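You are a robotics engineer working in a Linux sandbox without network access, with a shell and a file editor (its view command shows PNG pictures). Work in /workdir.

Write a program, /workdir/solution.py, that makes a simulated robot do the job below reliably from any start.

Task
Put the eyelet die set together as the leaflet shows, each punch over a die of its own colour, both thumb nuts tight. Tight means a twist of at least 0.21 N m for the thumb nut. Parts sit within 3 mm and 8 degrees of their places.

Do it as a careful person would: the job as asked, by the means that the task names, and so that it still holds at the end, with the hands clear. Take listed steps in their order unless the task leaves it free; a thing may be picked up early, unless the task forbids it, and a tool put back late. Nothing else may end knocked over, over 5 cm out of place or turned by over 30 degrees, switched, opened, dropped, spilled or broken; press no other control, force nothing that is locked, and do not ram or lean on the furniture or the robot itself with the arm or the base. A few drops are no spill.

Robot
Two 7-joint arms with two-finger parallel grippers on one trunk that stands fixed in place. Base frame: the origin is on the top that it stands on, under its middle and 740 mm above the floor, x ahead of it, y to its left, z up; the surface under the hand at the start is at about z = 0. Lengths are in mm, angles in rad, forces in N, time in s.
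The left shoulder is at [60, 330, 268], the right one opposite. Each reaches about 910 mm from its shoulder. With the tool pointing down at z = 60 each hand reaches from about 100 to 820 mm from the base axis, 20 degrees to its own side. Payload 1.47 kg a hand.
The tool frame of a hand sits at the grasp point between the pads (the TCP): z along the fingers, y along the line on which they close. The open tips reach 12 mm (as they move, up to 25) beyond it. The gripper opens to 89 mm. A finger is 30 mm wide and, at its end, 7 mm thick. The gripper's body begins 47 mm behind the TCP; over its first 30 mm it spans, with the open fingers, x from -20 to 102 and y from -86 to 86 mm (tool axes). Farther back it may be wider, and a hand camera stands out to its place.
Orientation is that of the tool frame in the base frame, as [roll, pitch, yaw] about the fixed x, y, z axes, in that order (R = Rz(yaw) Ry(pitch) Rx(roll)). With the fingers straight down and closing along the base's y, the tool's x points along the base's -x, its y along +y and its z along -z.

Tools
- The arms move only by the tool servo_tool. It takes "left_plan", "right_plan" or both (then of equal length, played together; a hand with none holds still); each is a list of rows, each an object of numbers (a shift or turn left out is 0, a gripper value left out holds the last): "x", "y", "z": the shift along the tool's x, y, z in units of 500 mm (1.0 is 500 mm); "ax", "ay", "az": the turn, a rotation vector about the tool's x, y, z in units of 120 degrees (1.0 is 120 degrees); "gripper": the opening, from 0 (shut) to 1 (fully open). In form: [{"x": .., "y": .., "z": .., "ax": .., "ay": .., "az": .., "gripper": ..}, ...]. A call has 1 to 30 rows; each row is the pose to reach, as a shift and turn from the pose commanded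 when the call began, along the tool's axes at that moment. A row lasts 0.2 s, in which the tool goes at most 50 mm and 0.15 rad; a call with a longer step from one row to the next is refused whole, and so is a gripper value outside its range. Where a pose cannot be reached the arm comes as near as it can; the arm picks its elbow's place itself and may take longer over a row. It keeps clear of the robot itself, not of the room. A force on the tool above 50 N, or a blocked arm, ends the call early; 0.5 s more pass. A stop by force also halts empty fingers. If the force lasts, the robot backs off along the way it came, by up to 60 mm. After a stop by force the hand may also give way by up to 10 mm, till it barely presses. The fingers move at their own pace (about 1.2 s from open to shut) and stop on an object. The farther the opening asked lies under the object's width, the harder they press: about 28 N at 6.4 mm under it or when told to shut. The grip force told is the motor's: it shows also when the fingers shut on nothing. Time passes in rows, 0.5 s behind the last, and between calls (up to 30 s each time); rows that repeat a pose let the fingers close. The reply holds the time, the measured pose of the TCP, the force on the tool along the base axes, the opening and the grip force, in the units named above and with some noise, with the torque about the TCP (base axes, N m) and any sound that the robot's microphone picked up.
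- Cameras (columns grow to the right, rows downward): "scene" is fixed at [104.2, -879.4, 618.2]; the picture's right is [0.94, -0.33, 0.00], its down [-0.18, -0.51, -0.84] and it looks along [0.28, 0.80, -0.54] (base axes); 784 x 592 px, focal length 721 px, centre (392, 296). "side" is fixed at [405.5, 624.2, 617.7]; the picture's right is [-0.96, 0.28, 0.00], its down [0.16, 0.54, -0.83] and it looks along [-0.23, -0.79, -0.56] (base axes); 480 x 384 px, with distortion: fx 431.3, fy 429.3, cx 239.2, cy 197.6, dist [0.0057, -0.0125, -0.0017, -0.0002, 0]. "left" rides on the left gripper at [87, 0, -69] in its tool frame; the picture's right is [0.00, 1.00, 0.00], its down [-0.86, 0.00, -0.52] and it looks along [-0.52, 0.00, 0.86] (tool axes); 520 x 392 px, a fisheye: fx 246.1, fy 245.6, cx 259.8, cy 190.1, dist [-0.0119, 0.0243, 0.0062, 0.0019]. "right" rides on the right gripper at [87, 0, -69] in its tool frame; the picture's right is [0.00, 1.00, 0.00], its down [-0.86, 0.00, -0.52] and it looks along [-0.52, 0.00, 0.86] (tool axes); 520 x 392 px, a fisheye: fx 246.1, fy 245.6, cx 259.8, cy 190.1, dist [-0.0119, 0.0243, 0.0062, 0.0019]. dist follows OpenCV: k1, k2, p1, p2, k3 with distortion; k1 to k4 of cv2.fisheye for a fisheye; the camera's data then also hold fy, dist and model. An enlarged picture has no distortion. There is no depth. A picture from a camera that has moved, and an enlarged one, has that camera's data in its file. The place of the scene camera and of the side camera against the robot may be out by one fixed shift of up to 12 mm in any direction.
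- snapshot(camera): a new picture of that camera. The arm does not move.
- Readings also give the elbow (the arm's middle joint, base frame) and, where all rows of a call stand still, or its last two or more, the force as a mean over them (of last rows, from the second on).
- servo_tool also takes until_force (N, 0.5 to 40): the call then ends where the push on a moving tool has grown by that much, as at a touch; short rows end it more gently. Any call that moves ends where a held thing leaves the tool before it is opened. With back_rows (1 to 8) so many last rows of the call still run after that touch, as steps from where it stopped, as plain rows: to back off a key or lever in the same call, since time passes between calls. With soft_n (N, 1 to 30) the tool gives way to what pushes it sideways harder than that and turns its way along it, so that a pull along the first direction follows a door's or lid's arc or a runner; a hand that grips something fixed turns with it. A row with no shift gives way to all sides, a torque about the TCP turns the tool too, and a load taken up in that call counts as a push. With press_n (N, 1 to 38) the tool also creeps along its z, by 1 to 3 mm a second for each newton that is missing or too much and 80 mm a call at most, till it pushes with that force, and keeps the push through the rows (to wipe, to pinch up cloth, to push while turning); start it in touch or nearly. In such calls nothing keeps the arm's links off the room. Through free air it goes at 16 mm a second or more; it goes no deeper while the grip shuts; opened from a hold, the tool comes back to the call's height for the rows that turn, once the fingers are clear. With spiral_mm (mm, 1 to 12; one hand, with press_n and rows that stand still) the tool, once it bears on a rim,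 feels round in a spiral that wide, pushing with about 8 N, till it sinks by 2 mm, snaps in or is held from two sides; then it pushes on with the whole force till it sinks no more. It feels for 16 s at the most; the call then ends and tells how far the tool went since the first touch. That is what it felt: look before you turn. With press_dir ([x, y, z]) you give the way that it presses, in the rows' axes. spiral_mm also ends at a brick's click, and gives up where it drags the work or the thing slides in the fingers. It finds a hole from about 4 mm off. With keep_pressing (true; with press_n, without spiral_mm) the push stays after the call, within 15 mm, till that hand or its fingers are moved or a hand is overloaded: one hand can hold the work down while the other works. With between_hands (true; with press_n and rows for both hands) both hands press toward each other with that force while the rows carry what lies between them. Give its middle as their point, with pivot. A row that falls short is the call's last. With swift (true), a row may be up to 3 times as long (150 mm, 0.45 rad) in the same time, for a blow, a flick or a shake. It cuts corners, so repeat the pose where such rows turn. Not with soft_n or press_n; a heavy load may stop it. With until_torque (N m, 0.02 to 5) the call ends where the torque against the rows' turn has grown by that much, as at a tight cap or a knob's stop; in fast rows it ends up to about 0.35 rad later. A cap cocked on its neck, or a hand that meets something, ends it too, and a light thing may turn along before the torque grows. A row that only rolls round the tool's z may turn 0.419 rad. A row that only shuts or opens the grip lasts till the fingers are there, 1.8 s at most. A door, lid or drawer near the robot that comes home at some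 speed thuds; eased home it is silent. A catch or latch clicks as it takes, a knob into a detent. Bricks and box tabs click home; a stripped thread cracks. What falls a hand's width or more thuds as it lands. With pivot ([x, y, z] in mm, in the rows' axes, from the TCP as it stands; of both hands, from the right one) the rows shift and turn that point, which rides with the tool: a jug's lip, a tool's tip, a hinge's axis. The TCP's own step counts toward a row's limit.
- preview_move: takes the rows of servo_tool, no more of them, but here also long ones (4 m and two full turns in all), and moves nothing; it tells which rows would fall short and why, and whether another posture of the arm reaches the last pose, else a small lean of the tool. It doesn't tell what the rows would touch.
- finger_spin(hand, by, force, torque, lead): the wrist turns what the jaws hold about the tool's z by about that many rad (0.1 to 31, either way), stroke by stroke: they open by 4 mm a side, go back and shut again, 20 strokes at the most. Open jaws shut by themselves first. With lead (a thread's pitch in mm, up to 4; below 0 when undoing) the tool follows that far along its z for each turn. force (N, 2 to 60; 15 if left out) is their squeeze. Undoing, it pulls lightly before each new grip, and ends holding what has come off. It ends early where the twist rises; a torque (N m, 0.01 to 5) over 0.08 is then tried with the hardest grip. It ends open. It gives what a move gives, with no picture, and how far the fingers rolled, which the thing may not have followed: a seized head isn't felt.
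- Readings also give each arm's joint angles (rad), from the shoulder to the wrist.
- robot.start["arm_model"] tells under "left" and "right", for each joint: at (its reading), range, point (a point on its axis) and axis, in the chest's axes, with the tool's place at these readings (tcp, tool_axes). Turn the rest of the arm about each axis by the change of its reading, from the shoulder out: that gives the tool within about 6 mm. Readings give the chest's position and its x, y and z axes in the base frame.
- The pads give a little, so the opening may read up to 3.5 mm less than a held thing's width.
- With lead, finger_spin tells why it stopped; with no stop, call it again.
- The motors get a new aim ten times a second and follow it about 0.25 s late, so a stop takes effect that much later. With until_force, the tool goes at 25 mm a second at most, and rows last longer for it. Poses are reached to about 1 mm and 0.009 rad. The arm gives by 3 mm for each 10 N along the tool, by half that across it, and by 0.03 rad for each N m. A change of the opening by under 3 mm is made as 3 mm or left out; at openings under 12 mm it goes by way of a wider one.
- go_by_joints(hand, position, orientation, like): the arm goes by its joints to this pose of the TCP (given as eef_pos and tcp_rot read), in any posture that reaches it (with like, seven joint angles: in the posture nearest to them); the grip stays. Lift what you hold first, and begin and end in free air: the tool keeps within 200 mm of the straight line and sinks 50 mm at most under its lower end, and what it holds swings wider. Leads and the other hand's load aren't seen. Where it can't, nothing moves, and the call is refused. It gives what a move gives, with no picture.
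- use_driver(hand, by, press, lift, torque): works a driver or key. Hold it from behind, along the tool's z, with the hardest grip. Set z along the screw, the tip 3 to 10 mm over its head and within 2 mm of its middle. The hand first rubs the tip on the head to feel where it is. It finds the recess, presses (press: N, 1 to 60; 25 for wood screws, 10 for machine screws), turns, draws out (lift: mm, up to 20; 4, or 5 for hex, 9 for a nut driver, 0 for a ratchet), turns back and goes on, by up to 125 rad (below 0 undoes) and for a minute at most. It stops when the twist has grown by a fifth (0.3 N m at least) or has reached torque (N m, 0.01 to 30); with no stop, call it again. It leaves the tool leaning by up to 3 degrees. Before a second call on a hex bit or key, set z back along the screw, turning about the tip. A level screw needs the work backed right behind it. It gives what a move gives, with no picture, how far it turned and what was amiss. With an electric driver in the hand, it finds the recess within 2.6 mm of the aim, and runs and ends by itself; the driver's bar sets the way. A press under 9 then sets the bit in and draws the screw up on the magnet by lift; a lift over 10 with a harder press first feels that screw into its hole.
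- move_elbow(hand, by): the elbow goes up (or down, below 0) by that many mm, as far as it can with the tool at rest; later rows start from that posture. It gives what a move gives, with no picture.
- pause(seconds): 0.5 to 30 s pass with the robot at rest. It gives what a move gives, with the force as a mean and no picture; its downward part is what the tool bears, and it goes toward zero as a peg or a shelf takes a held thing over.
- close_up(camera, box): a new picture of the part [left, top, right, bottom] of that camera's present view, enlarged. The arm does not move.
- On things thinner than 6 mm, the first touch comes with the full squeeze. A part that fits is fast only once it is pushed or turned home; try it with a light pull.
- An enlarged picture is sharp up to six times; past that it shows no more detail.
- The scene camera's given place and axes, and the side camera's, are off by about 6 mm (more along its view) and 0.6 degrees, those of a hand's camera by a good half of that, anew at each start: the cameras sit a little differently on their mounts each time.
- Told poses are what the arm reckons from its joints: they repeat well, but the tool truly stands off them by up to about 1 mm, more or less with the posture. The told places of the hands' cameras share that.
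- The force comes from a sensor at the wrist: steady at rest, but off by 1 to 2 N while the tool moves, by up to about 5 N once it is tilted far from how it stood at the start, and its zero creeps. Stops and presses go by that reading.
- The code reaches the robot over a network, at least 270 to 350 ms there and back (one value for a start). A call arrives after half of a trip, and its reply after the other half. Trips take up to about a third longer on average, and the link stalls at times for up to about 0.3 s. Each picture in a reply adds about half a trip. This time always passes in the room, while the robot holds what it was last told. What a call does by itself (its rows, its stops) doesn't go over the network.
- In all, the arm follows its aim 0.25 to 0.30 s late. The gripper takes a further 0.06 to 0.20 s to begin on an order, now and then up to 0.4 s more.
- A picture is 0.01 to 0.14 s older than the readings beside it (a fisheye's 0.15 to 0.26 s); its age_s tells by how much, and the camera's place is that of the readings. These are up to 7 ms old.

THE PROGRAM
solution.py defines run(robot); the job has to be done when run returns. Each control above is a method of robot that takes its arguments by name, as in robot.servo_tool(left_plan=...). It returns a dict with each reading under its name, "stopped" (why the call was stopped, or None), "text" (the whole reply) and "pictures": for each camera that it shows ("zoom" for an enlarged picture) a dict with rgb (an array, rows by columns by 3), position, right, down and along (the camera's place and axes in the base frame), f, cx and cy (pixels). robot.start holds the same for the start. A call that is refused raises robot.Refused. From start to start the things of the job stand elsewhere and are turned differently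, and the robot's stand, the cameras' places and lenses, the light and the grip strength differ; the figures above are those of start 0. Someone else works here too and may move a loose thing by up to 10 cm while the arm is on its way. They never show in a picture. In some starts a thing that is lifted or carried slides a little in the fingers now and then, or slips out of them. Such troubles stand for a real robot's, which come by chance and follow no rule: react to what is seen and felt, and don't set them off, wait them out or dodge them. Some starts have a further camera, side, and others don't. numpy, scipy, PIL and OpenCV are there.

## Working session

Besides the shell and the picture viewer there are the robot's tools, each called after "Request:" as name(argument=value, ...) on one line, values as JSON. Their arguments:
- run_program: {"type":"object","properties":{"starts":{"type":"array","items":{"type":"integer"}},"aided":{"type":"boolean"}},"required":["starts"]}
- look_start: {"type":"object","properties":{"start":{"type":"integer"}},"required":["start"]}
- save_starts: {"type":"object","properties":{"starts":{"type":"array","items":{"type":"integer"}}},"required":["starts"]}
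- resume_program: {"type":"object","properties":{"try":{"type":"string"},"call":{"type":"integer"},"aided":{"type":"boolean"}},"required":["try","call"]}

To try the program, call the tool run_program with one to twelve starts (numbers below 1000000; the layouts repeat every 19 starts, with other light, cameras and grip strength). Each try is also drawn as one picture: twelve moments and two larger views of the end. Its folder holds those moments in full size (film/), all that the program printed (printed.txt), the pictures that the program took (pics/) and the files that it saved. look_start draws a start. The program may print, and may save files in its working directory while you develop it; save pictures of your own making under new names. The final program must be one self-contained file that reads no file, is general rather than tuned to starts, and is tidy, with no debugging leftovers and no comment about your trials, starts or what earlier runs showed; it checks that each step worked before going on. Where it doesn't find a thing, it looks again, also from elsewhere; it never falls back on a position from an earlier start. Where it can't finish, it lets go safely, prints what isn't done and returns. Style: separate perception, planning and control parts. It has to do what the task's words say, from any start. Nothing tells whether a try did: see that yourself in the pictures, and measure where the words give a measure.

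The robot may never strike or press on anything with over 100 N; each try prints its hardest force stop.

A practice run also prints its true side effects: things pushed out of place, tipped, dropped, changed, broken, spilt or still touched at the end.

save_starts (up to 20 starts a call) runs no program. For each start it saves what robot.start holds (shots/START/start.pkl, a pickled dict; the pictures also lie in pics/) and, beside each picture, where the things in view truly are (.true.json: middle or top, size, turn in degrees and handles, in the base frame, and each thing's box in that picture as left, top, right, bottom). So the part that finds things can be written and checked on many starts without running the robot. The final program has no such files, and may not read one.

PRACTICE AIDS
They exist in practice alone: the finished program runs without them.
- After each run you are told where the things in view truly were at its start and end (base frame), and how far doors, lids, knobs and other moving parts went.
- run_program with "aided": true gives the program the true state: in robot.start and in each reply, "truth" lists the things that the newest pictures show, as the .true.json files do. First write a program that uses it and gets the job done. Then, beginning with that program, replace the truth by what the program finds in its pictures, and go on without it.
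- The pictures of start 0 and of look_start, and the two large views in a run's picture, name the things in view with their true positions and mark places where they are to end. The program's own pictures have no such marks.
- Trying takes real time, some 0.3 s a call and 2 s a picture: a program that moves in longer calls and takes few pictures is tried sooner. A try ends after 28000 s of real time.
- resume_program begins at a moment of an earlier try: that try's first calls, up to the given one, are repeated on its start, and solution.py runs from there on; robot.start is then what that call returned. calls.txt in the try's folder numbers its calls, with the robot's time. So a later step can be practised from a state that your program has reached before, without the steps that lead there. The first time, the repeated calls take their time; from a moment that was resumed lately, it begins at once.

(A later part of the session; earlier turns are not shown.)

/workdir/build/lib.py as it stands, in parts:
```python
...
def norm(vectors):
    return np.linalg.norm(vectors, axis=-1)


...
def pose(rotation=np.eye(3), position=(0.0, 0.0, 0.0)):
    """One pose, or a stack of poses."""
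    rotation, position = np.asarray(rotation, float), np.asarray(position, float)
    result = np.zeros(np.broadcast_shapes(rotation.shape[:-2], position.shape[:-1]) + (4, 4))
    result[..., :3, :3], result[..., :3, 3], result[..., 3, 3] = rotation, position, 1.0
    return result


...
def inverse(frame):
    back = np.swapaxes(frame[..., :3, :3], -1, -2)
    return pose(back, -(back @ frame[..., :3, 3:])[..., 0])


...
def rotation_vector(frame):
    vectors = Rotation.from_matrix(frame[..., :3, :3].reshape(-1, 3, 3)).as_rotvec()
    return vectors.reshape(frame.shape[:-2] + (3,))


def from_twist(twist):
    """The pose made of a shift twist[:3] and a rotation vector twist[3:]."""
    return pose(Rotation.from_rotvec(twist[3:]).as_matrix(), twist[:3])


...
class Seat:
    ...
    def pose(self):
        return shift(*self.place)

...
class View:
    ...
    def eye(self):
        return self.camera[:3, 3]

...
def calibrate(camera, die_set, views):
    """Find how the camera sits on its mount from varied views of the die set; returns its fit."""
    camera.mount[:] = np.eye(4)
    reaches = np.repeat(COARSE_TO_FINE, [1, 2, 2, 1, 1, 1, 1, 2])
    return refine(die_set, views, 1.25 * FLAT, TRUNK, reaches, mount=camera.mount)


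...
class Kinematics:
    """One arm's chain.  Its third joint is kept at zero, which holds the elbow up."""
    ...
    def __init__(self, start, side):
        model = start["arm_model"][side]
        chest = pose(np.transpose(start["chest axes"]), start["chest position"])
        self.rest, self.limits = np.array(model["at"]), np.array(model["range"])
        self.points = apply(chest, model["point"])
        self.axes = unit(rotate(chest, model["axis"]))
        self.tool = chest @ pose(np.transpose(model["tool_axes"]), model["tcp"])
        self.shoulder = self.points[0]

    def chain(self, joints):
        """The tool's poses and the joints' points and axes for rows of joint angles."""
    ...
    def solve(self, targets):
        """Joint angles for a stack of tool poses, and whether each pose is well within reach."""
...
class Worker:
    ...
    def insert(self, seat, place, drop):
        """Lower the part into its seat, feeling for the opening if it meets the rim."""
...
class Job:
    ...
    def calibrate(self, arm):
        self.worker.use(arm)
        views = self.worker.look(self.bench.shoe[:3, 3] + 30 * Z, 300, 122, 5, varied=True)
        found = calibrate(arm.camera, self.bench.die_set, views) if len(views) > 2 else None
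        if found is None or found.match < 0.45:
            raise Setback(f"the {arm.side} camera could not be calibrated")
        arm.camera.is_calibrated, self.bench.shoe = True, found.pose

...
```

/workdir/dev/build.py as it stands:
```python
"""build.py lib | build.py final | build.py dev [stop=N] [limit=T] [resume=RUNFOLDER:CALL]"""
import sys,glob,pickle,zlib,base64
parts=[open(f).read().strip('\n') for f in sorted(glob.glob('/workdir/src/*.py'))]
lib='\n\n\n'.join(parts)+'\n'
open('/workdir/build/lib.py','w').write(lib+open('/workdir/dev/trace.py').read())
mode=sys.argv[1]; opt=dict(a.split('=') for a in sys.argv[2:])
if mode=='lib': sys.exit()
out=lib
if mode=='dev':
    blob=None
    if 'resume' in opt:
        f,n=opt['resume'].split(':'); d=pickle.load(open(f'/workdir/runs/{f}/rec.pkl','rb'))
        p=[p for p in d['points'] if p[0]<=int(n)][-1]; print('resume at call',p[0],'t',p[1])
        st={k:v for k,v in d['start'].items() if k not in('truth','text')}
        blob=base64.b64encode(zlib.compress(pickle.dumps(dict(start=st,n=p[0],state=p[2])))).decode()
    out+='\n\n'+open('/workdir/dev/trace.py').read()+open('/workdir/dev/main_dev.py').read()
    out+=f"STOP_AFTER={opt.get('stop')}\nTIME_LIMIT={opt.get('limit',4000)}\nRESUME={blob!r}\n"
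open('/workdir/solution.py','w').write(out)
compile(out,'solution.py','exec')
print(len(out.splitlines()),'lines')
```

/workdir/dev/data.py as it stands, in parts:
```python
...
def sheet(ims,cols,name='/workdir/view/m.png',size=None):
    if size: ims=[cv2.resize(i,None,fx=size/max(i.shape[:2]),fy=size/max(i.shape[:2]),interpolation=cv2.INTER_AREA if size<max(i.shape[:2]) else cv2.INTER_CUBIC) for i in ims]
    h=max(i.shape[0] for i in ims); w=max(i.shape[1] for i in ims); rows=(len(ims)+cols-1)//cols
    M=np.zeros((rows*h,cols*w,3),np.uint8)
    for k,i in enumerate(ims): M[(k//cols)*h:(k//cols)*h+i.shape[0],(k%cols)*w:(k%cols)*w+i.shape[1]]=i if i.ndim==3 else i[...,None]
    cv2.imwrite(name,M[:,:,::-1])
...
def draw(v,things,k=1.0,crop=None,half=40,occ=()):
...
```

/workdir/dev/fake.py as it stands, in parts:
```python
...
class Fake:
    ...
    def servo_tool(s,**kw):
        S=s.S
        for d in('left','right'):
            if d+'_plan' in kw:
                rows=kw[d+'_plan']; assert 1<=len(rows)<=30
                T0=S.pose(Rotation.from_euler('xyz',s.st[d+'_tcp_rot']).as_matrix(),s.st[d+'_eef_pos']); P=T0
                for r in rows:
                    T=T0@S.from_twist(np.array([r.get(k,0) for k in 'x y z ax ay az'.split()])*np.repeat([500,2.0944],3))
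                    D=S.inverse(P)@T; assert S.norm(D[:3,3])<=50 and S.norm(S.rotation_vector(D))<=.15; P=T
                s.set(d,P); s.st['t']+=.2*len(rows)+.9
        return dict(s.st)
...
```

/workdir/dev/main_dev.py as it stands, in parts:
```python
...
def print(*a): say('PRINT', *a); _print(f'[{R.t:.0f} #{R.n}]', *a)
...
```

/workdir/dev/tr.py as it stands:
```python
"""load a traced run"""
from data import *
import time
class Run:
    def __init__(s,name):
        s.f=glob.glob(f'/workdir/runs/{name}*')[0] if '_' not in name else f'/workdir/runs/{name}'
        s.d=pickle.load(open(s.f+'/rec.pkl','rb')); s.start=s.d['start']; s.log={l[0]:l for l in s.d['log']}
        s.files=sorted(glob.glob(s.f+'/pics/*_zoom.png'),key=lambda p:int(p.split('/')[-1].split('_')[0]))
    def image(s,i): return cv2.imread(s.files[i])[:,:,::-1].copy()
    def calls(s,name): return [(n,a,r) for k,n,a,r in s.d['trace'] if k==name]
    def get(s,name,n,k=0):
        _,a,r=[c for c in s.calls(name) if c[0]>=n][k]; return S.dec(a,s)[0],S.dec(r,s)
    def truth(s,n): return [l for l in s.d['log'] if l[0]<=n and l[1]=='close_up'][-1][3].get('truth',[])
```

```bash
cd /workdir; cat runs/025_start4/log.txt | cut -c1-260; cat /tmp/plan.txt | cut -c1-200 | tail -62
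```

```text
[0 #0 p0] SURVEY
[4 #1 p0]   swing True 
[8 #3 p0]   swing True 
[48 #26 p10]   swing True 
[60 #35 p14]   swing True 
[69 #42 p17]   swing True 
[89 #56 p24]   find_die_set die shoe[ 322.1 -100.1   60.2] tilt0.0 m0.00 t0.00 e0 | d[ 1.12 -0.08  0.25] tilt0 dyaw-179.77 (4s)
[100 #59 p25]   swing True 
[108 #64 p27]   swing True 
[113 #67 p28] PRINT Trying again: the arm fell short
[113 #67 p28] SURVEY
[131 #74 p30]   swing True 
[160 #95 p40]   swing True 
[173 #104 p44]   swing True 
[181 #109 p46]   swing True 
[185 #111 p46]   swing True 
[272 #168 p74]   swing True 
[278 #172 p76]   find_die_set die shoe[323.1 -99.6  60.2] tilt0.0 m0.00 t0.00 e0 | d[2.11 0.36 0.25] tilt0 dyaw-0.29 (8s)
[294 #175 p77]   swing True 
[298 #178 p78]   swing True 
[322 #187 p81]   calibrate die shoe[ 320.3 -100.    60.2] tilt0.0 m0.78 t0.88 e2596 | d[-0.72  0.03  0.25] tilt0 dyaw0.07 
[336 #191 p82]   swing True 
[341 #194 p83]   swing True 
[345 #197 p84]   swing True 
[346 #199 p85]   calibrate die shoe[321.4 -99.6  60.2] tilt0.0 m0.69 t0.91 e1781 | d[0.41 0.39 0.25] tilt0 dyaw0.25 
[346 #199 p85]   take_stock 2 leaflets ['tool board', 'heel board', 'plate rack'] punch holder:4056 striker plate:4068 edge fence:2706 spring:1378 spring:1332 collar:996 hook die:927 hook die:856 collar:828 thumb nut:823 thumb nut:733 hook punch:633 eyelet die
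[346 #199 p85] FILL eyelet die -39
[346 #199 p85]   plan_move right c4 lean-0 held[-5.    0.   35.99] w20.0 g2 p1 way2 gap+14 
[346 #199 p85]   plan_move left c4 lean-0 held[-5.    0.   35.99] w20.0 g2 p1 way2 gap+14 
[387 #205 p88]   inspect eyelet die[190.2  85.7  13. ] tilt0.0 m0.74 t0.60 e153 | d[ 1.19 -0.27  0.  ] tilt0 (3s)
[387 #205 p88]   plan_move left c3 lean-0 held[-5.    0.   35.99] w20.0 g2 p1 way2 gap+14 
[404 #211 p90]   fit_in_hand eyelet die[190.3  85.8  12.6] tilt2.3 m0.63 t0.60 e43 | d[ 1.32 -0.15 -0.44] tilt0 moved[ 0.35 -0.09  0.34] rot2.1 
[410 #214 p91]   fit_in_hand eyelet die[319.7 -60.5 145.4] tilt0.6 m0.66 t0.60 e48 | d[ 1.69 -0.47  0.36] tilt2 moved[-0.23 -0.05  0.28] rot0.3 
[410 #215 p92]   fit_die_set die shoe[ 321.8 -100.5   60.8] tilt0.1 m0.86 t0.92 e527 | d[ 0.82 -0.5   0.85] tilt0 dyaw0.21 moved[ 0.37 -0.77  0.6 ] 
[418 #218 p93]   fit_in_hand eyelet die[319.9 -61.6  41.8] tilt0.4 m0.71 t0.50 e49 | d[ 0.91 -0.56 -1.24] tilt3 moved[-0.2  -0.    0.17] rot0.2 
[418 #219 p94]   fit_die_set die shoe[ 321.6 -100.9   60. ] tilt0.1 m0.78 t0.90 e333 | d[ 0.56 -0.85  0.02] tilt0 dyaw0.24 moved[-0.19 -0.43 -0.23] 
[423 #221 p94]   insert drop 2.0 at[-0.54 -0.46  1.84] F[-0.2 -0.5 -0.6] 
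[433 #227 p96]   fit_die_set die shoe[ 321.4 -100.2   60.8] tilt0.1 m0.86 t0.92 e793 | d[ 0.36 -0.21  0.82] tilt0 dyaw0.22 moved[-0.22  0.65  0.57] 
[433 #227 p96]   fit_at_seat eyelet die[318.6 -61.4  22.8] tilt1.0 m0.82 t0.60 e110 | d[ 0.61 -0.37 -0.21] tilt0 error 1.0 
[433 #227 p96] FILL eyelet die -13
[433 #227 p96]   plan_move right c3 lean-0 held[ 0.    0.   35.99] w20.0 g1 p1 way2 gap+14 
[433 #227 p96]   plan_move left c4 lean-0 held[-5.    0.   35.99] w20.0 g2 p0 way2 gap+14 
[444 #233 p99]   inspect eyelet die[500.6   8.7  13. ] tilt0.0 m0.73 t0.60 e148 | d[ 0.65 -0.32  0.  ] tilt0 (4s)
[444 #233 p99]   plan_move left c4 lean-0 held[-5.    0.   35.99] w20.0 g2 p0 way2 gap+14 
[462 #239 p101]   fit_in_hand eyelet die[500.8   9.1  12.5] tilt2.2 m0.76 t0.60 e62 | d[ 0.77  0.08 -0.5 ] tilt1 moved[-0.08 -0.11  0.22] rot2.2 
[466 #240 p101]    stop: stopped in row 10 (left hand): the held thing left the tool; the commanded pose is now the [502.9   5.  168.4] F [-0.1, -0.2, -0.5] M [0.04, -0.01, 0.0] gap 0.0 []
[466 #240 p101] PRINT Trying again: stopped in row 10 (left hand): the held thing left the tool; the commanded pose is now the measured one
[467 #241 p101] look_around [502.9   4.8 168.3]
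[470 #242 p101] PRINT Trying again: the arm fell short
[470 #242 p101] FILL eyelet die -13
[470 #242 p101] SURVEY
[473 #243 p101] PRINT Trying again: the arm fell short
[473 #243 p101] FILL eyelet die -13
[473 #243 p101] SURVEY
[478 #246 p102]   swing True 
[525 #275 p116]   swing True 
[528 #277 p116]   swing True 
[612 #330 p142]   swing True 
[618 #334 p144]   find_die_set die shoe[ 320.4 -100.    60.2] tilt0.0 m0.00 t0.00 e0 | d[-0.57 -0.04  0.25] tilt0 dyaw0.02 (11s)
[618 #334 p144]   take_stock 2 leaflets ['tool board', 'heel board', 'plate rack'] punch holder:3408 striker plate:3474 edge fence:1978 spring:1246 spring:1163 collar:904 thumb nut:847 hook die:842 collar:611 hook die:581 hook punch:573 thumb nut:531 eyelet pu
[618 #334 p144] FILL eyelet die -13
[618 #334 p144]   plan_move right NONE 
[618 #334 p144]   plan_move left NONE 
[618 #334 p144]   plan_move right c71 lean75 held[10.45  0.   24.13] w20.0 g6 p2 way2 gap+14 REST[ 440. -137.   10.] tilt90 (6s)
[618 #334 p144]   plan_move left NONE (8s)
[660 #340 p147]   inspect eyelet die[476.8   6.1  10. ] tilt90.0 m0.58 t0.60 e105 | d[-0.15  0.11 -0.  ] tilt90 (5s)
[660 #340 p147]   plan_move right c68 lean75 held[10.45  0.   24.13] w20.0 g6 p1 way2 gap+14 REST[ 440. -137.   10.] tilt90 (6s)
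[687 #346 p149]   fit_in_hand eyelet die[477.1   5.7  10.3] tilt89.9 m0.66 t0.60 e43 | d[ 0.13 -0.29  0.3 ] tilt90 moved[-0.77  0.09  0.  ] rot0.3 
[690 #348 p150]   fit_in_hand eyelet die[475.    4.2 136.8] tilt89.8 m0.75 t0.60 e49 | d[-2.04 -0.8  -3.18] tilt88 moved[-3.41  0.07  5.07] rot0.1 
[706 #353 p150] FILL eyelet die -13
[706 #353 p150]   plan_move right NONE 
[706 #353 p150]   plan_move left NONE 
[706 #353 p150]   plan_move right c40 lean30 held[-2.    0.   35.55] w20.0 g8 p6 way2 gap+14 REST[ 440. -150.    0.] tilt0 
[706 #353 p150]   plan_move left NONE (8s)
[725 #359 p153]   inspect eyelet die[ 440.1 -149.2   10. ] tilt90.0 m0.57 t0.60 e94 | d[ 0.11 -0.24 -0.  ] tilt90 (3s)
[725 #359 p153]   plan_move right c40 lean30 held[-2.    0.   35.55] w20.0 g8 p6 way2 gap+14 REST[ 440. -150.    0.] tilt0 
[744 #365 p155]   fit_in_hand eyelet die[ 440.1 -149.3   10.3] tilt90.5 m0.65 t0.60 e45 | d[ 0.08 -0.32  0.29] tilt90 moved[0.66 0.04 1.28] rot1.0 
[747 #367 p156]   fit_in_hand eyelet die[ 439.3 -148.3  139.1] tilt90.4 m0.73 t0.60 e52 | d[ 0.32  0.66 -2.89] tilt90 moved[-2.11  0.06  1.91] rot0.2 
[765 #372 p156] FILL eyelet die -13
[765 #372 p156]   plan_move right c2 lean-0 held[ 0.    0.   35.99] w20.0 g1 p0 way2 gap+14 
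[765 #372 p156]   plan_move left c5 lean-0 held[ 5.    0.   35.99] w20.0 g2 p1 way2 gap+14 
[777 #378 p159]   inspect eyelet die[ 439.6 -147.8   13. ] tilt0.0 m0.72 t0.60 e146 | d[-0.43  0.17  0.  ] tilt0 
[777 #378 p159]   plan_move right c2 lean-0 held[ 0.    0.   35.99] w20.0 g1 p0 way2 gap+14 
[792 #384 p161]   fit_in_hand eyelet die[ 438.7 -148.    13.2] tilt2.8 m0.73 t0.60 e56 | d[-0.29  0.04  0.24] tilt1 moved[1.2  0.04 0.37] rot2.7 
[798 #387 p162]   fit_in_hand eyelet die[318.1 -86.6 143.9] tilt0.1 m0.67 t0.60 e48 | d[ 0.13  0.37 -0.09] tilt3 moved[-0.32  0.04  0.41] rot0.1 
[798 #388 p163]   fit_die_set die shoe[ 320.3 -100.3   60.1] tilt0.0 m0.80 t0.83 e444 | d[-0.72 -0.3   0.11] tilt0 dyaw0.04 moved[-0.16 -0.28 -0.14] 
[806 #391 p164]   fit_in_hand eyelet die[318.6 -86.9  44. ] tilt11.1 m0.22 t0.60 e-17 | d[-0.37  0.09  2.98] tilt3 moved[-0.09  0.09 -3.66] rot10.8 
[806 #392 p165]   fit_die_set die shoe[320.6 -99.7  60.2] tilt0.0 m0.79 t0.57 e236 | d[-0.44  0.26  0.24] tilt0 dyaw0.07 moved[ 0.26  0.59 -0.01] 
[811 #394 p165]   insert drop 0.3 at[ 0.01 -0.1   0.52] F[-0.6 -0.1 -0.4] 
[821 #400 p167]   fit_die_set die shoe[320.7 -99.9  60.2] tilt0.1 m0.82 t0.86 e911 | d[-0.26  0.15  0.2 ] tilt0 dyaw0.00 moved[ 0.17 -0.18 -0.05] 
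[821 #400 p167]   fit_at_seat eyelet die[318.2 -86.6  22.1] tilt0.2 m0.86 t0.60 e122 | d[ 0.22  0.38 -0.87] tilt0 error 0.9 
[821 #400 p167] FILL hook die 13
[821 #400 p167]   plan_move right c3 lean-0 held[ 0.    0.   35.99] w20.0 g1 p0 way2 gap+14 
[821 #400 p167]   plan_move left c4 lean-0 held[ 0.    0.   35.99] w20.0 g1 p1 way2 gap+14 
[832 #406 p170]   inspect hook die[231.2 -90.3  12. ] tilt0.0 m0.67 t0.95 e216 | d[ 0.23 -0.26  1.  ] tilt0 (4s)
[832 #406 p170]   plan_move right c3 lean-0 held[ 0.    0.   35.99] w20.0 g1 p0 way2 gap+14 
[848 #412 p172]   fit_in_hand hook die[229.7 -90.   12.1] tilt0.2 m0.72 t1.00 e83 | d[-0.31 -0.01  1.05] tilt1 moved[0.06 0.01 0.26] rot0.4 
[860 #416 p173]   fit_in_hand hook die[ 317.1 -113.4  142.1] tilt0.2 m0.72 t1.00 e83 | d[-0.85 -0.39  1.11] tilt0 moved[0.   0.12 2.34] rot0.1 
[860 #417 p174]   fit_die_set die shoe[320.1 -99.9  60.4] tilt0.0 m0.77 t0.85 e461 | d[-0.93  0.07  0.4 ] tilt0 dyaw-0.05 moved[-0.3  -0.31  0.15] 
[868 #420 p175]   fit_in_hand hook die[ 316.3 -113.1   40.4] tilt8.5 m0.26 t0.00 e-42 | d[-0.67 -0.1   1.44] tilt1 moved[ 0.03  0.13 -0.53] rot8.3 
[868 #421 p176]   fit_die_set die shoe[ 320. -100.   60.] tilt0.0 m0.72 t0.57 e235 | d[-0.98 -0.04  0.05] tilt0 dyaw0.08 moved[-0.09 -0.09 -0.2 ] 
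[873 #423 p176]   insert drop 0.3 at[-1.01  0.12  1.83] F[-0.9  1.7  3.7] 
[883 #429 p178]   fit_die_set die shoe[ 320.3 -100.    60.1] tilt0.0 m0.79 t0.88 e990 | d[-0.7  -0.04  0.08] tilt0 dyaw0.00 moved[ 0.28  0.02 -0.17] 
[883 #429 p178]   fit_at_seat hook die[ 317.8 -112.8   22.2] tilt1.3 m0.63 t1.00 e139 | d[-0.17 -0.78  1.18] tilt0 error 0.7 
[883 #429 p178] PRINT dev stop

6 33s
    thumb nut[449. -71.  13.] tilt0 -> tnut(449,-70) m0.67 t1.0 e216 tilt 36 d[-0.2   0.86  1.69] v3
7 43s

16 32s

18 36s

0 24s
  eyelet punch-39 at(458,110) tilt81: r c61 lean-180 g20 p3 way2 gap+14 REST tilt81 3s
  eyelet punch-13 at(219,189) tilt81: r c60 lean-180 g20 p2 way2 gap+14 REST tilt81 3s
1 39s
  eyelet die-39 at(81,24) tilt0: l c17 lean30 g3 p6 way4 gap+14 4s
  missing spring
  eyelet punch-39 at(345,76) tilt81: r c64 lean-180 g23 p2 way2 gap+14 REST tilt81 11s
  eyelet punch-13 at(368,30) tilt81: l c17 lean30 g6 p5 way2 gap+14 3s
2 58s
  punch holder0 at(309,-349) tilt0: NONE 29s
  eyelet punch-39 at(170,199) tilt81: r c18 lean-60 g5 p1 way2 gap+14 1s
  eyelet punch-13 at(159,-29) tilt81: l c17 lean-40 g7 p2 way2 gap+14 1s
3 28s
  eyelet punch-39 at(439,4) tilt81: r c16 lean60 g5 p3 way2 gap+14 1s
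  eyelet punch-13 at(167,6) tilt81: l c20 lean-40 g7 p4 way2 gap+8 1s
4 23s
  eyelet punch-13 at(259,23) tilt92: l c49 lean-90 g7 p5 way2 gap+14 REST tilt81 2s
5 22s
  eyelet punch-39 at(165,167) tilt81: r c18 lean60 g5 p4 way2 gap+14 1s
  eyelet punch-13 at(413,246) tilt81: l c60 lean-180 g20 p2 way2 gap+14 REST tilt81 2s
6 24s
  eyelet punch-39 at(378,134) tilt98: l c60 lean-180 g20 p2 way2 gap+14 REST tilt81 2s
7 27s
  eyelet punch-13 at(243,-21) tilt81: r c17 lean-40 g7 p2 way2 gap+14 1s
8 26s
  thumb nut-75 at(129,224) tilt0: r c35 lean-15 g5 p5 way4 gap+14 REST tilt0 2s
9 16s

10 18s

11 21s
  eyelet punch-39 at(453,304) tilt81: l c45 lean75 g5 p1 way2 gap+14 REST tilt81 3s
  hook punch13 at(216,271) tilt82: r c69 lean-180 g23 p4 way2 gap+14 REST tilt82 2s
12 22s
  eyelet punch-39 at(245,15) tilt81: r c50 lean90 g7 p5 way2 gap+8 REST tilt81 3s
  eyelet punch-13 at(212,134) tilt81: r c61 lean-180 g20 p2 way2 gap+8 REST tilt81 2s
13 16s

14 20s
  eyelet punch-39 at(281,148) tilt81: l c62 lean-180 g20 p2 way2 gap+14 REST tilt81 2s
  eyelet punch-13 at(477,-177) tilt81: l c17 lean60 g5 p2 way2 gap+14 1s
15 19s
  eyelet punch-39 at(294,143) tilt81: l c60 lean-180 g20 p2 way2 gap+14 REST tilt81 2s
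  hook punch13 at(332,148) tilt72: r c21 lean60 g7 p5 way2 gap+14 2s
16 28s
  eyelet punch-39 at(155,24) tilt81: r c18 lean-40 g7 p2 way2 gap+14 1s
  eyelet punch-13 at(284,68) tilt81: r c64 lean-180 g23 p1 way2 gap+14 REST tilt81 9s
17 19s
  eyelet punch-13 at(456,268) tilt81: l c19 lean30 g6 p7 way2 gap+8 1s
18 23s
  eyelet die-39 at(348,306) tilt164: NONE 6s
  eyelet punch-39 at(122,37) tilt81: l c59 lean-180 g20 p2 way2 gap+14 REST tilt81 2s
  eyelet punch-13 at(413,-64) tilt81: l c44 lean90 g6 p1 way2 gap+14 REST tilt81 1s
```

```bash
cd /workdir/dev; python3 ../dev/build.py lib; cat > /tmp/a.py <<'EOF'
import sys; sys.path.insert(0,'/workdir/dev')
from tr import *
R=Run('025')
for n in (66,67,241,242,243,244):
    l=R.log[n]; side='left' if 'left_plan' in l[2] or l[2].get('hand')=='left' else 'right'
    if l[1]=='close_up': continue
    print(n,l[1],side,len(l[2].get(side+'_plan',[])),l[3][side+'_eef_pos'],l[3][side+'_tcp_rot'],l[3][side+'_joint angles'],l[3]['stopped'])
    print('   ',[x for x in l[3]['text'].splitlines() if not x.startswith(('left_','right_','chest','t:'))])
    if side+'_plan' in l[2]: print('   last',{k:round(v,3) for k,v in l[2][side+'_plan'][-1].items()})
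ims=[]
for n in (387,391,416,420):
    a,r=R.get('fit_in_hand',n); ims.append(draw(a[1],[r],400/a[1].size[0]))
for n in (392,421):
    a,r=R.get('fit_die_set',n); ims.append(draw(a[1][0],[r],400/a[1][0].size[0]))
sheet(ims,3)
EOF
python3 /tmp/a.py
```

```text
67 servo_tool right 11 [261.4, 39.1, 198.7] [-2.444, -0.256, -2.337] [1.297, 0.281, 0.051, 1.838, -0.48, 1.616, -2.562] None
    ['right hand out of reach, approached as far as the arm can: row 10 (row 10: the arm would meet the other arm; short by 13.0 mm and 0.087 rad)', "right joints allow a turn about the tool's z of: [5.76, -0.524]"]
   last {'x': 0.009, 'y': 0.308, 'z': 0.12, 'ax': 0.29, 'ay': 0.204, 'az': -0.538}
241 servo_tool left 1 [502.9, 4.8, 168.3] [3.138, 0.002, -0.982] [0.939, 0.337, -0.346, 1.803, 0.134, 1.026, -0.44] None
    ["left joints allow a turn about the tool's z of: [2.793, -4.014]"]
   last {'x': 0.0, 'gripper': 0.0}
242 servo_tool left 13 [627.0, 194.8, 255.4] [2.62, 0.122, -0.175] [0.356, 0.557, -0.475, 1.302, 0.716, 1.611, -0.298] None
    ["left joints allow a turn about the tool's z of: [2.967, -3.316]"]
   last {'x': -0.2, 'y': -0.452, 'z': -0.164, 'ax': -0.284, 'ay': 0.029, 'az': -0.426}
243 servo_tool left 7 [562.5, 425.8, 286.3] [3.129, 0.311, 0.061] [0.319, 0.489, -0.7, 1.3, 0.23, 1.761, -0.297] None
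    ["left joints allow a turn about the tool's z of: [2.967, -3.84]"]
   last {'x': -0.204, 'y': -0.326, 'z': -0.239, 'ax': 0.233, 'ay': -0.031, 'az': -0.094}
244 servo_tool left 4 [570.5, 381.7, 287.7] [-2.946, 0.194, 0.427] [0.525, 0.438, -0.761, 1.393, 0.145, 1.656, 0.183] None
    ["left joints allow a turn about the tool's z of: [3.316, -3.316]"]
   last {'x': 0.009, 'y': 0.09, 'z': -0.004, 'ax': 0.056, 'ay': 0.04, 'az': -0.176}
```

View /workdir/view/m.png

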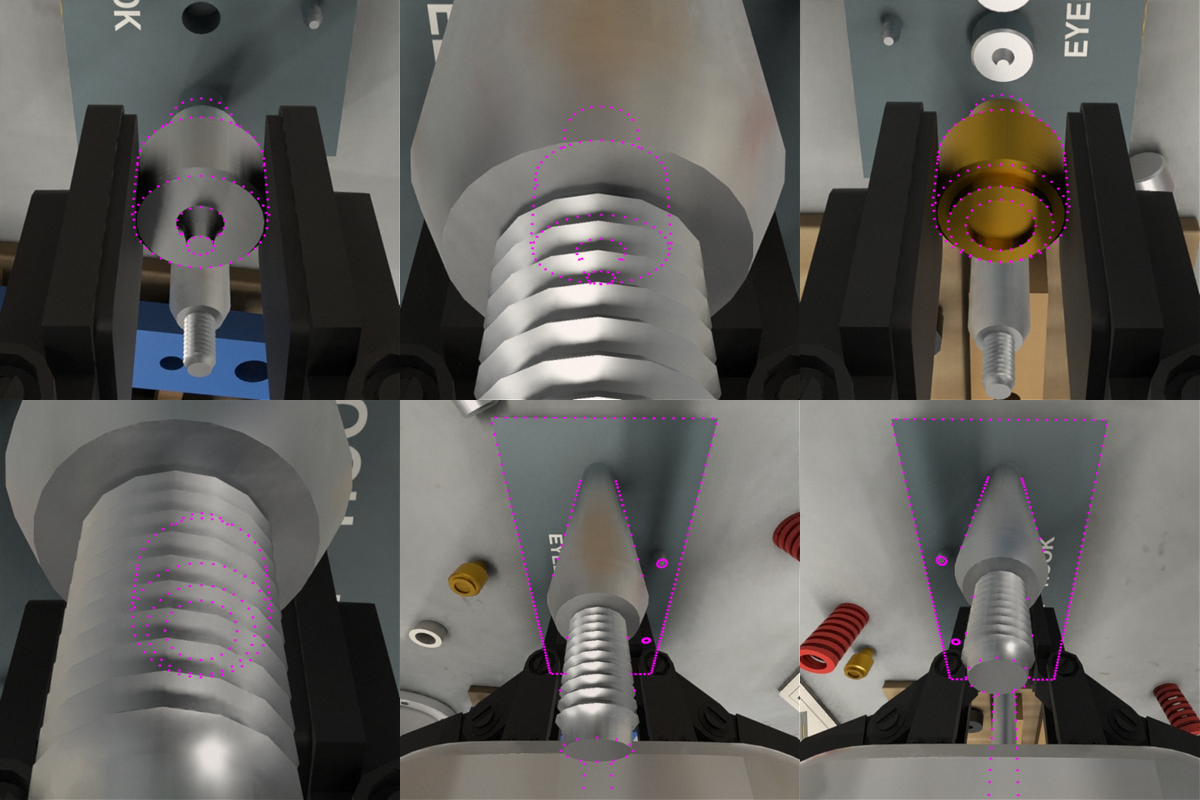

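```bash
cd /workdir/dev; cat > /tmp/a.py <<'EOF'
import sys; sys.path.insert(0,'/workdir/dev')
from tr import *
R=Run('025')
print(R.start['arm_model']['left']['range'])
def P(r,s): return S.pose(S.Rotation.from_euler('xyz',r[s+'_tcp_rot']).as_matrix(),r[s+'_eef_pos'])
K={s:S.Kinematics(R.start,s) for s in('left','right')}
last=R.start; rows=[]
for n,name,kw,r in R.d['log']:
    if name=='close_up': continue
    if name=='servo_tool':
        s='left' if 'left_plan' in kw else 'right'; w=kw[s+'_plan'][-1]
        T=P(last,s)@S.from_twist(np.array([w.get(k,0) for k in 'x y z ax ay az'.split()])*np.repeat([500,2.0944],3))
        E=S.inverse(P(r,s))@T; e=S.norm(E[:3,3]); a=S.norm(S.rotation_vector(E))
        if (e>2.5 or a>.02 or r[s+'_joint angles'][3]<1.35) and not r['stopped']: print(n,s,f'{e:.1f} {a:.3f}',np.array(r[s+'_joint angles']),K[s].solve(T[None])[0][0],f"dt {r['t']-last['t']:.1f} rows {len(kw[s+'_plan'])}")
        rows.append((e,a,r[s+'_joint angles'][2]))
    last=r
rows=np.array(rows); print(np.percentile(rows[:,0],[50,90,99]),np.percentile(rows[:,2],[1,10,50,90,99]))
r=R.log[67][3]
for s in K: print(s,K[s].chain(np.array([r[s+'_joint angles']]))[1][0].round(), r[s+'_joint angles'])
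EOF
python3 /tmp/a.py
```

```text
[[-3.05433, 3.05433], [-2.02458, 2.05949], [-3.05433, 3.05433], [-0.05236, 3.15905], [-3.05433, 3.05433], [-1.65806, 3.10669], [-3.05433, 3.05433]]
67 right 24.3 0.144 [ 1.3   0.28  0.05  1.84 -0.48  1.62 -2.56] [ 1.36  0.41  0.    1.73 -0.47  1.67 -2.67] dt 3.5 rows 11
198 left 1.0 0.002 [0.77 0.89 0.08 0.71 0.22 1.95 1.33] [0.8  0.9  0.   0.69 0.27 1.96 1.31] dt 1.1 rows 1
242 left 21.4 0.099 [ 0.36  0.56 -0.47  1.3   0.72  1.61 -0.3 ] [-0.01  0.59  0.    1.22  0.52  1.6  -0.13] dt 3.6 rows 13
243 left 16.4 0.100 [ 0.32  0.49 -0.7   1.3   0.23  1.76 -0.3 ] [-0.14  0.33  0.    1.41 -0.03  1.63 -0.14] dt 2.6 rows 7
430 right 3.3 0.011 [-0.7  -0.58 -0.11  2.27 -0.05  1.45  0.01] [-0.83 -0.57  0.    2.27  0.    1.44 -0.05] dt 5.6 rows 16
[ 0.78  1.28 12.62] [-0.76 -0.31  0.05  0.52  1.51]
left [[ 60. 330. 268.]
 [ 60. 330. 268.]
 [ 15. 166. 507.]
 [ 42. 200. 535.]
 [231. 493. 577.]
 [231. 493. 577.]
 [270. 559. 480.]] [-1.302, -0.62, 0.342, 2.265, 0.195, 1.47, -0.257]
right [[  60. -330.  268.]
 [  60. -330.  268.]
 [  82. -252.  550.]
 [  93. -203.  535.]
 [ 165.  122.  423.]
 [ 165.  122.  423.]
 [ 212.  127.  309.]] [1.297, 0.281, 0.051, 1.838, -0.48, 1.616, -2.562]
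```

```bash
cd /workdir/dev; cat > /tmp/a.py <<'EOF'
import sys; sys.path.insert(0,'/workdir/dev')
from tr import *
R=Run('025')
def P(r,s): return S.pose(S.Rotation.from_euler('xyz',r[s+'_tcp_rot']).as_matrix(),r[s+'_eef_pos'])
last=R.start; D={'left':[],'right':[]}
for n,name,kw,r in R.d['log']:
    if name=='close_up':
        p=r['pictures']['zoom']; s=kw['camera']; C=S.pose(np.array([p['right'],p['down'],p['along']]).T,p['position'])
        E=S.inverse(P(last,s)@S.CAMERA)@C; D[s].append(np.r_[n,E[:3,3],1000*S.rotation_vector(E)])
    else: last=r
print(p)
for s in D:
    d=np.array(D[s]); m=np.median(d,0); print(s,m[1:],np.percentile(np.abs(d-m),[50,90,100],axis=0)[:,1:])
    print(d[S.norm((d-m)[:,1:4])>.6]-np.r_[0,m[1:]])
EOF
python3 /tmp/a.py; awk '{print $3,$4}' ../runs/025_start4/calls.txt | sort | uniq -c; sed -n 199,232p ../runs/025_start4/calls.txt | tr '\n' ';'
```

```text
{'position': array([356.6, -70.7, 254.8]), 'right': array([ 0.01, -0.98,  0.18]), 'down': array([-0.89,  0.08,  0.45]), 'along': array([-0.45, -0.16, -0.88]), 'f': 625.0, 'cx': 260.8, 'cy': 492.9, 'age_s': 0.219}
left [-0.21  0.56 -0.23  0.91  0.84 -0.25] [[0.22 0.31 0.16 1.12 1.13 0.92]
 [0.54 0.64 0.54 2.95 2.31 2.47]
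 [1.02 0.98 1.29 4.56 3.72 3.46]]
[[  5.    -0.46   0.11  -1.29   0.91  -1.61  -1.03]
 [  7.     0.56   0.93  -0.55   1.03  -2.06  -0.7 ]
 [ 11.    -0.12   0.64   0.23   1.14  -1.2   -1.08]
 [ 21.     0.21   0.71   0.07   1.74  -3.51  -2.81]
 [ 78.    -0.29   0.55  -0.01   1.55   1.31  -1.53]
 [ 82.    -0.5    0.53  -0.02   2.22   1.31  -1.28]
 [ 86.    -0.34   0.54  -0.05   2.64  -0.44  -1.95]
 [ 94.     0.5   -0.48  -0.22  -1.5    0.16   0.84]
 [ 99.    -0.38  -0.98  -0.02  -3.1    2.43   0.88]
 [101.    -0.11   0.94  -0.43   3.51  -0.93  -2.38]
 [103.     0.06   0.67   0.34   2.04  -1.66  -0.45]
 [193.     0.28   0.62   0.24  -0.72  -2.34  -1.35]
 [201.     0.54  -0.41  -0.13  -3.59  -2.11   1.92]
 [205.    -0.14  -0.6   -0.39  -1.47   1.25   0.83]
 [214.     0.12  -0.59   0.8    0.05  -0.97  -1.02]
 [215.     0.09  -0.46   0.77  -0.07  -0.52  -1.51]
 [236.    -0.34   0.03   0.7   -0.64   2.24  -0.9 ]
 [245.     0.49  -0.46  -0.1   -1.95   0.5    1.5 ]
 [248.     0.6   -0.64  -0.07  -3.83  -0.99  -0.55]
 [250.     1.02  -0.19  -0.19  -2.87  -1.04   0.76]
 [256.    -0.55  -0.21   0.23  -0.44   1.65   0.13]
 [264.    -0.67   0.01   0.25  -0.59   0.79  -0.92]
 [268.     0.32   0.7   -0.8    1.15   0.97   0.94]
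 [274.     0.53   0.36   0.05  -1.4   -1.48  -3.46]]
right [-0.48  0.43  0.21 -1.38  0.5  -0.13] [[0.43 0.59 0.26 1.33 1.17 0.95]
 [1.15 1.02 0.75 3.1  2.93 2.03]
 [1.75 1.31 1.31 7.05 4.92 3.52]]
[[ 25.    -0.84   0.11  -0.    -1.3    0.28   0.03]
 [ 28.    -0.76  -0.4   -0.29  -0.93   0.78  -0.8 ]
 [ 30.    -1.16  -0.63  -0.22  -2.01   2.66  -1.68]
 [ 32.    -0.75   0.21  -0.04   0.43   2.95  -0.87]
 [ 34.    -0.16   1.04  -0.14   2.81   1.59  -0.05]
 [ 37.     1.34   0.62   0.02   3.77  -0.65  -0.63]
 [ 39.     1.05  -0.18   0.16  -0.02  -0.56  -0.31]
 [ 41.     1.12   0.51  -0.12   2.73   0.07   1.48]
 [ 44.    -0.     0.67   0.32   0.58   1.57   0.38]
 [ 48.    -0.46  -0.78  -0.48  -2.22  -0.86   0.01]
 [ 50.    -0.36  -0.81  -0.03  -2.66  -0.29  -2.02]
 [ 52.    -0.49  -1.06  -0.34  -4.09   0.19   0.6 ]
 [ 54.     0.72   0.65   0.52   2.82   0.77  -0.42]
 [ 56.     1.39   0.76   0.14   7.05  -1.14  -1.56]
 [ 58.     1.24  -0.39   0.47  -0.03  -2.09  -0.41]
 [ 61.    -0.04   0.54   0.55   1.13   2.92   0.64]
 [ 66.     0.99  -0.5   -0.95   0.26  -0.03  -1.91]
 [113.     0.4    1.01   0.78   1.04   1.65   0.19]
 [117.    -0.61   0.08  -0.14  -2.01   2.62  -1.69]
 [119.     0.25   0.79   0.11   0.69   2.54  -0.95]
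 [121.    -0.61   1.01   0.18   2.59   4.92   3.52]
 [123.     0.83   0.85   0.43   3.08   3.25   0.52]
 [125.     0.84   0.87   0.48   1.19   0.72  -1.7 ]
 [127.    -0.82   0.6   -0.11   0.68   1.16   1.06]
 [129.     0.     0.81   0.26   1.35   1.34   1.26]
 [131.     0.5    1.16   0.29   2.68   1.31  -2.52]
 [133.     1.12   0.65   0.23   3.18   0.86   0.99]
 [135.     1.34   0.2   -0.3    2.65  -0.37  -2.28]
 [137.     1.73  -0.09  -0.08  -0.46  -1.98   0.1 ]
 [139.     0.26   0.44   0.36   2.43  -0.41   2.53]
 [141.     0.39   0.49   0.54   1.1    0.4    1.83]
 [147.    -0.43   0.39   0.41  -0.5    4.34  -0.82]
 [149.    -0.15   0.75   0.29   0.11   0.03   0.86]
 [153.    -0.16  -0.58   0.25  -1.38   1.19   1.59]
 [155.    -0.1   -0.24  -1.13  -1.78  -0.87  -0.64]
 [157.     0.17  -1.2   -0.26  -4.43  -0.29  -0.96]
 [159.     0.93  -1.31   0.    -0.1   -3.84  -2.43]
 [161.     0.91  -0.38  -0.37   2.63  -2.64  -2.09]
 [163.    -0.8   -0.51   0.05  -2.1    2.55  -1.3 ]
 [165.     0.3   -1.1   -0.31  -2.81  -3.02   2.23]
 [167.    -0.24  -0.71   0.33  -3.77  -0.03  -0.72]
 [170.    -0.55  -1.17  -0.2   -2.04  -0.79   0.04]
 [172.    -0.17   0.04   0.8   -0.04   3.44   0.14]
 [177.    -0.84   0.08  -0.18   0.02   2.61   0.93]
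 [180.     0.2    0.75   0.13   1.24   1.6    0.09]
 [183.     1.54   0.01  -0.77   1.47  -1.82  -1.23]
 [187.     1.75   0.39   0.15   2.61  -1.72  -0.43]
 [279.    -0.48   0.65   0.45   1.01   3.22   0.63]
 [281.    -0.68   0.42  -0.08  -0.61   1.89  -0.22]
 [283.    -0.5    0.42   0.18   0.78   3.32  -0.8 ]
 [285.     0.01   0.96   0.49   2.23   3.07  -0.01]
 [289.    -0.06   1.08   0.14   1.96   2.58   0.06]
 [291.     0.49   0.93  -0.22   2.15   0.11   1.36]
 [293.     0.65   0.99   0.4    4.62   1.16  -2.3 ]
 [295.     1.19   0.82  -0.04   3.09   0.62  -1.33]
 [297.     1.15   0.52   0.1    3.44  -0.66   0.05]
 [299.     0.5    0.46   0.73   1.4    1.81   0.91]
 [301.     0.98   0.03  -0.17   3.12   0.65  -2.05]
 [303.     1.19  -0.94   0.25  -0.06   0.37   1.23]
 [305.     0.6    0.36   0.6    0.37  -0.54   1.14]
 [307.     1.12   0.62   0.48   4.06  -0.94  -0.2 ]
 [311.     0.09   0.19   0.9   -0.3    2.15   2.75]
 [315.    -0.03  -0.79   0.02  -1.75  -0.98   1.24]
 [317.     0.35  -0.73  -0.33   0.31  -0.76   0.37]
 [319.     0.21  -0.85  -0.46  -1.53  -2.09  -2.02]
 [321.     0.95  -0.73   0.19   1.08  -3.01  -1.61]
 [323.     1.39  -0.36  -0.69   1.85  -2.81  -1.11]
 [325.    -0.69  -0.59  -0.13  -0.79   2.26  -0.68]
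 [327.     0.13  -0.81  -0.21  -2.94  -2.07   1.03]
 [329.    -0.54  -0.18   0.5   -0.73   1.68   0.58]
 [332.    -0.02  -0.71  -0.38  -2.42  -0.6    1.22]
 [334.     0.    -0.01   0.95  -0.71   2.34   0.12]
 [336.    -0.22  -0.79  -0.15  -0.64  -1.78   0.95]
 [338.     0.42  -0.79  -0.24   0.82  -2.94  -0.04]
 [340.     0.27  -0.78  -1.31  -0.98   0.67  -3.48]
 [343.    -0.05   1.08  -0.27   2.63   1.8   -0.6 ]
 [346.    -0.     0.61   0.2    0.8    1.12   1.  ]
 [348.    -0.23   0.48   0.58   0.53   1.95  -1.33]
 [355.    -0.45  -0.6   -0.18  -1.06   0.73  -0.17]
 [357.     0.62  -1.02  -0.93  -1.3   -2.31   0.04]
 [359.     0.06  -0.59  -1.    -1.03  -2.62   0.94]
 [362.    -0.47  -0.64   0.15  -3.75  -0.67   0.96]
 [365.    -0.31  -0.21   0.54  -0.57  -0.95  -0.94]
 [367.    -0.17  -0.3    0.58  -0.66  -0.36  -1.4 ]
 [378.    -0.82  -1.07   0.06  -2.6    0.53  -1.9 ]
 [381.     0.05  -0.87  -0.36   0.18  -2.83  -0.33]
 [384.     0.42  -1.26  -0.62  -1.45  -1.85  -0.91]
 [387.    -0.22  -0.92  -0.2   -0.66  -0.25   0.11]
 [388.    -0.02  -0.86  -0.28  -0.44  -0.09   0.12]
 [400.     0.15  -0.95  -0.34  -1.26  -1.72  -1.04]
 [402.     0.15  -0.68  -0.17  -1.55  -1.49  -0.79]
 [404.    -0.65  -0.41   0.78  -1.91   1.12  -0.36]
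 [406.    -0.06  -0.59  -0.87  -0.77  -0.31   0.68]
 [409.    -0.12  -0.87  -0.15  -2.82  -0.23   0.31]
 [412.    -0.18  -0.79  -0.1   -1.19  -0.78  -0.1 ]
 [416.     0.91   0.27   0.48   2.86  -0.46  -1.67]
 [417.     0.91   0.27   0.48   2.86  -0.34  -1.73]
 [420.     1.16   0.22   0.07   2.66  -1.38  -0.16]
 [421.     1.06   0.3    0.12   2.66  -1.49  -0.35]
 [427.     0.55   0.98   0.55   3.43   0.26   0.98]
 [429.    -0.26   0.57   0.06   2.     0.36   1.19]]
    178 s close_up
     22 s go_by_joints
    230 s servo_tool
199 346.7 s close_up;200 379.4 s servo_tool;201 379.8 s close_up;202 384.1 s servo_tool;203 384.4 s close_up;204 387.1 s servo_tool;205 387.5 s close_up;206 393.5 s servo_tool;207 395.1 s servo_tool;208 395.4 s close_up;209 402.0 s servo_tool;210 403.7 s servo_tool;211 404.0 s close_up;212 407.4 s servo_tool;213 410.4 s servo_tool;214 410.8 s close_up;215 411.7 s close_up;216 413.3 s servo_tool;217 418.4 s servo_tool;218 418.8 s close_up;219 419.7 s close_up;220 421.4 s servo_tool;221 423.3 s servo_tool;222 424.8 s servo_tool;223 427.6 s servo_tool;224 429.9 s servo_tool;225 430.3 s close_up;226 433.0 s servo_tool;227 433.3 s close_up;228 437.4 s servo_tool;229 437.7 s close_up;230 440.9 s servo_tool;231 441.2 s close_up;232 444.3 s servo_tool;
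```

```bash
cd /workdir/dev; cat > /tmp/a.py <<'EOF'
import sys; sys.path.insert(0,'/workdir/dev')
from tr import *
R=Run('025')
def P(r,s): return S.pose(S.Rotation.from_euler('xyz',r[s+'_tcp_rot']).as_matrix(),r[s+'_eef_pos'])
last=R.start; D={'left':[],'right':[]}; C_=[]
for n,name,kw,r in R.d['log']:
    if name=='close_up':
        p=r['pictures']['zoom']; s=kw['camera']; C=S.pose(np.array([p['right'],p['down'],p['along']]).T,p['position']); C_.append(C)
        T=P(last,s)@S.CAMERA; D[s].append(np.r_[C[:3,3]-T[:3,3],1000*S.rotation_vector(C@S.inverse(T)),T[:3,:3].ravel()])
    else: last=r
for s in D:
    d=np.array(D[s]); A=[];b=[]
    for row in d: A.append(np.c_[np.eye(3),row[6:].reshape(3,3)])
    A=np.vstack(A)
    for k in (0,3):
        x=np.linalg.lstsq(A,d[:,k:k+3].ravel(),rcond=None)[0]; print(s,'base,cam parts',x,'resid',np.std(A@x-d[:,k:k+3].ravel()))
for k in range(2):
  for alt in (0,1):
    (cam,ds,V),r=R.get('calibrate',0,k)
    for v in V:
        v.lens=cam
        if alt: v.tool=C_[v.index]@S.inverse(S.CAMERA)
    f=S.calibrate(cam,ds,V); print(k,alt,f.match,f.evidence,f.centre,cam.mount[:3,3],1000*S.rotation_vector(cam.mount))
EOF
python3 /tmp/a.py
```

```text
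left base,cam parts [ 0.39  0.21  0.21  0.04  0.47 -0.01] resid 0.30344934745867147
left base,cam parts [-2.14  0.08  0.72 -0.26  0.01 -0.12] resid 1.1716480069651527
right base,cam parts [-0.77  0.58 -0.32  0.    0.46 -0.09] resid 0.2625309230349324
right base,cam parts [-2.35 -0.2   0.72 -0.63 -0.21  0.14] resid 1.1591775088044394
0 0 0.7755038818207579 2596.1652380480864 [320.28 -99.97  60.25] [-0.07  1.6   3.92] [-1.92 -1.16 -5.  ]
0 1 0.8196988262203657 2793.975160605733 [319.69 -99.98  60.25] [0.02 1.52 4.11] [ 0.02 -3.51 -1.56]
1 0 0.6897892853885488 1781.3713657467674 [321.41 -99.61  60.25] [-1.25  0.18  6.31] [-1.84  3.38 -1.48]
1 1 0.7703964959642084 2065.510543502567 [ 321.93 -100.29   60.25] [-1.42 -0.17  6.55] [-0.34  2.03  0.61]
```

```bash
cd /workdir/dev; cat > /tmp/a.py <<'EOF'
import sys; sys.path.insert(0,'/workdir/dev')
from tr import *
R=Run('025')
def P(r,s): return S.pose(S.Rotation.from_euler('xyz',r[s+'_tcp_rot']).as_matrix(),r[s+'_eef_pos'])
def C(n):
    p=R.log[n][3]['pictures']['zoom']; return S.pose(np.array([p['right'],p['down'],p['along']]).T,p['position'])@S.inverse(S.CAMERA)
def show(E): return np.r_[E[:3,3],1000*S.rotation_vector(E)]
k=0
for n,name,kw,r in R.d['log']:
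    if name=='close_up' and n+1 in R.log and R.log[n+1][1]=='servo_tool' and R.log[n-1][1]!='close_up':
        s=kw['camera']; rows=R.log[n+1][2].get(s+'_plan')
        if rows is None or len(rows)==1 and 'gripper' in rows[0]:
            a=P(R.log[n-1][3],s); b=P(R.log[n+1][3],s); print(n,s,'pic-before',show(S.inverse(a)@C(n)),'after-before',show(S.inverse(a)@b))
p=R.log[205][3]['pictures']['zoom']; print(list(p['position']),list(p['right']))
EOF
python3 /tmp/a.py
```

```text
205 left pic-before [ 0.32 -0.16 -0.56 -2.09 -0.56 -0.58] after-before [ 0.12  0.1  -0.07 -0.49  0.01  1.94]
233 left pic-before [-0.05  0.17 -0.16 -2.93 -0.49  1.02] after-before [-0.09  0.15  0.17  0.08  0.6   1.28]
340 right pic-before [ 0.7   0.05 -0.97  0.86 -2.36 -3.69] after-before [ 0.1   0.21 -0.27 -0.87 -0.   -1.8 ]
359 right pic-before [ 0.38 -0.68 -0.81  1.4  -2.41  1.79] after-before [-0.07 -0.    0.12  1.46 -0.01  1.95]
378 right pic-before [ 0.14 -1.11  0.21  0.17 -3.99 -2.27] after-before [ 0.24 -0.2   0.27  0.48 -1.   -1.94]
406 right pic-before [ 0.33 -0.53 -0.67 -0.45 -2.15  0.37] after-before [-0.12  0.1  -0.07  0.23 -0.    0.97]
[np.float64(190.2), np.float64(86.0), np.float64(253.2)] [np.float64(0.0009), np.float64(-1.0), np.float64(-0.0013)]
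```

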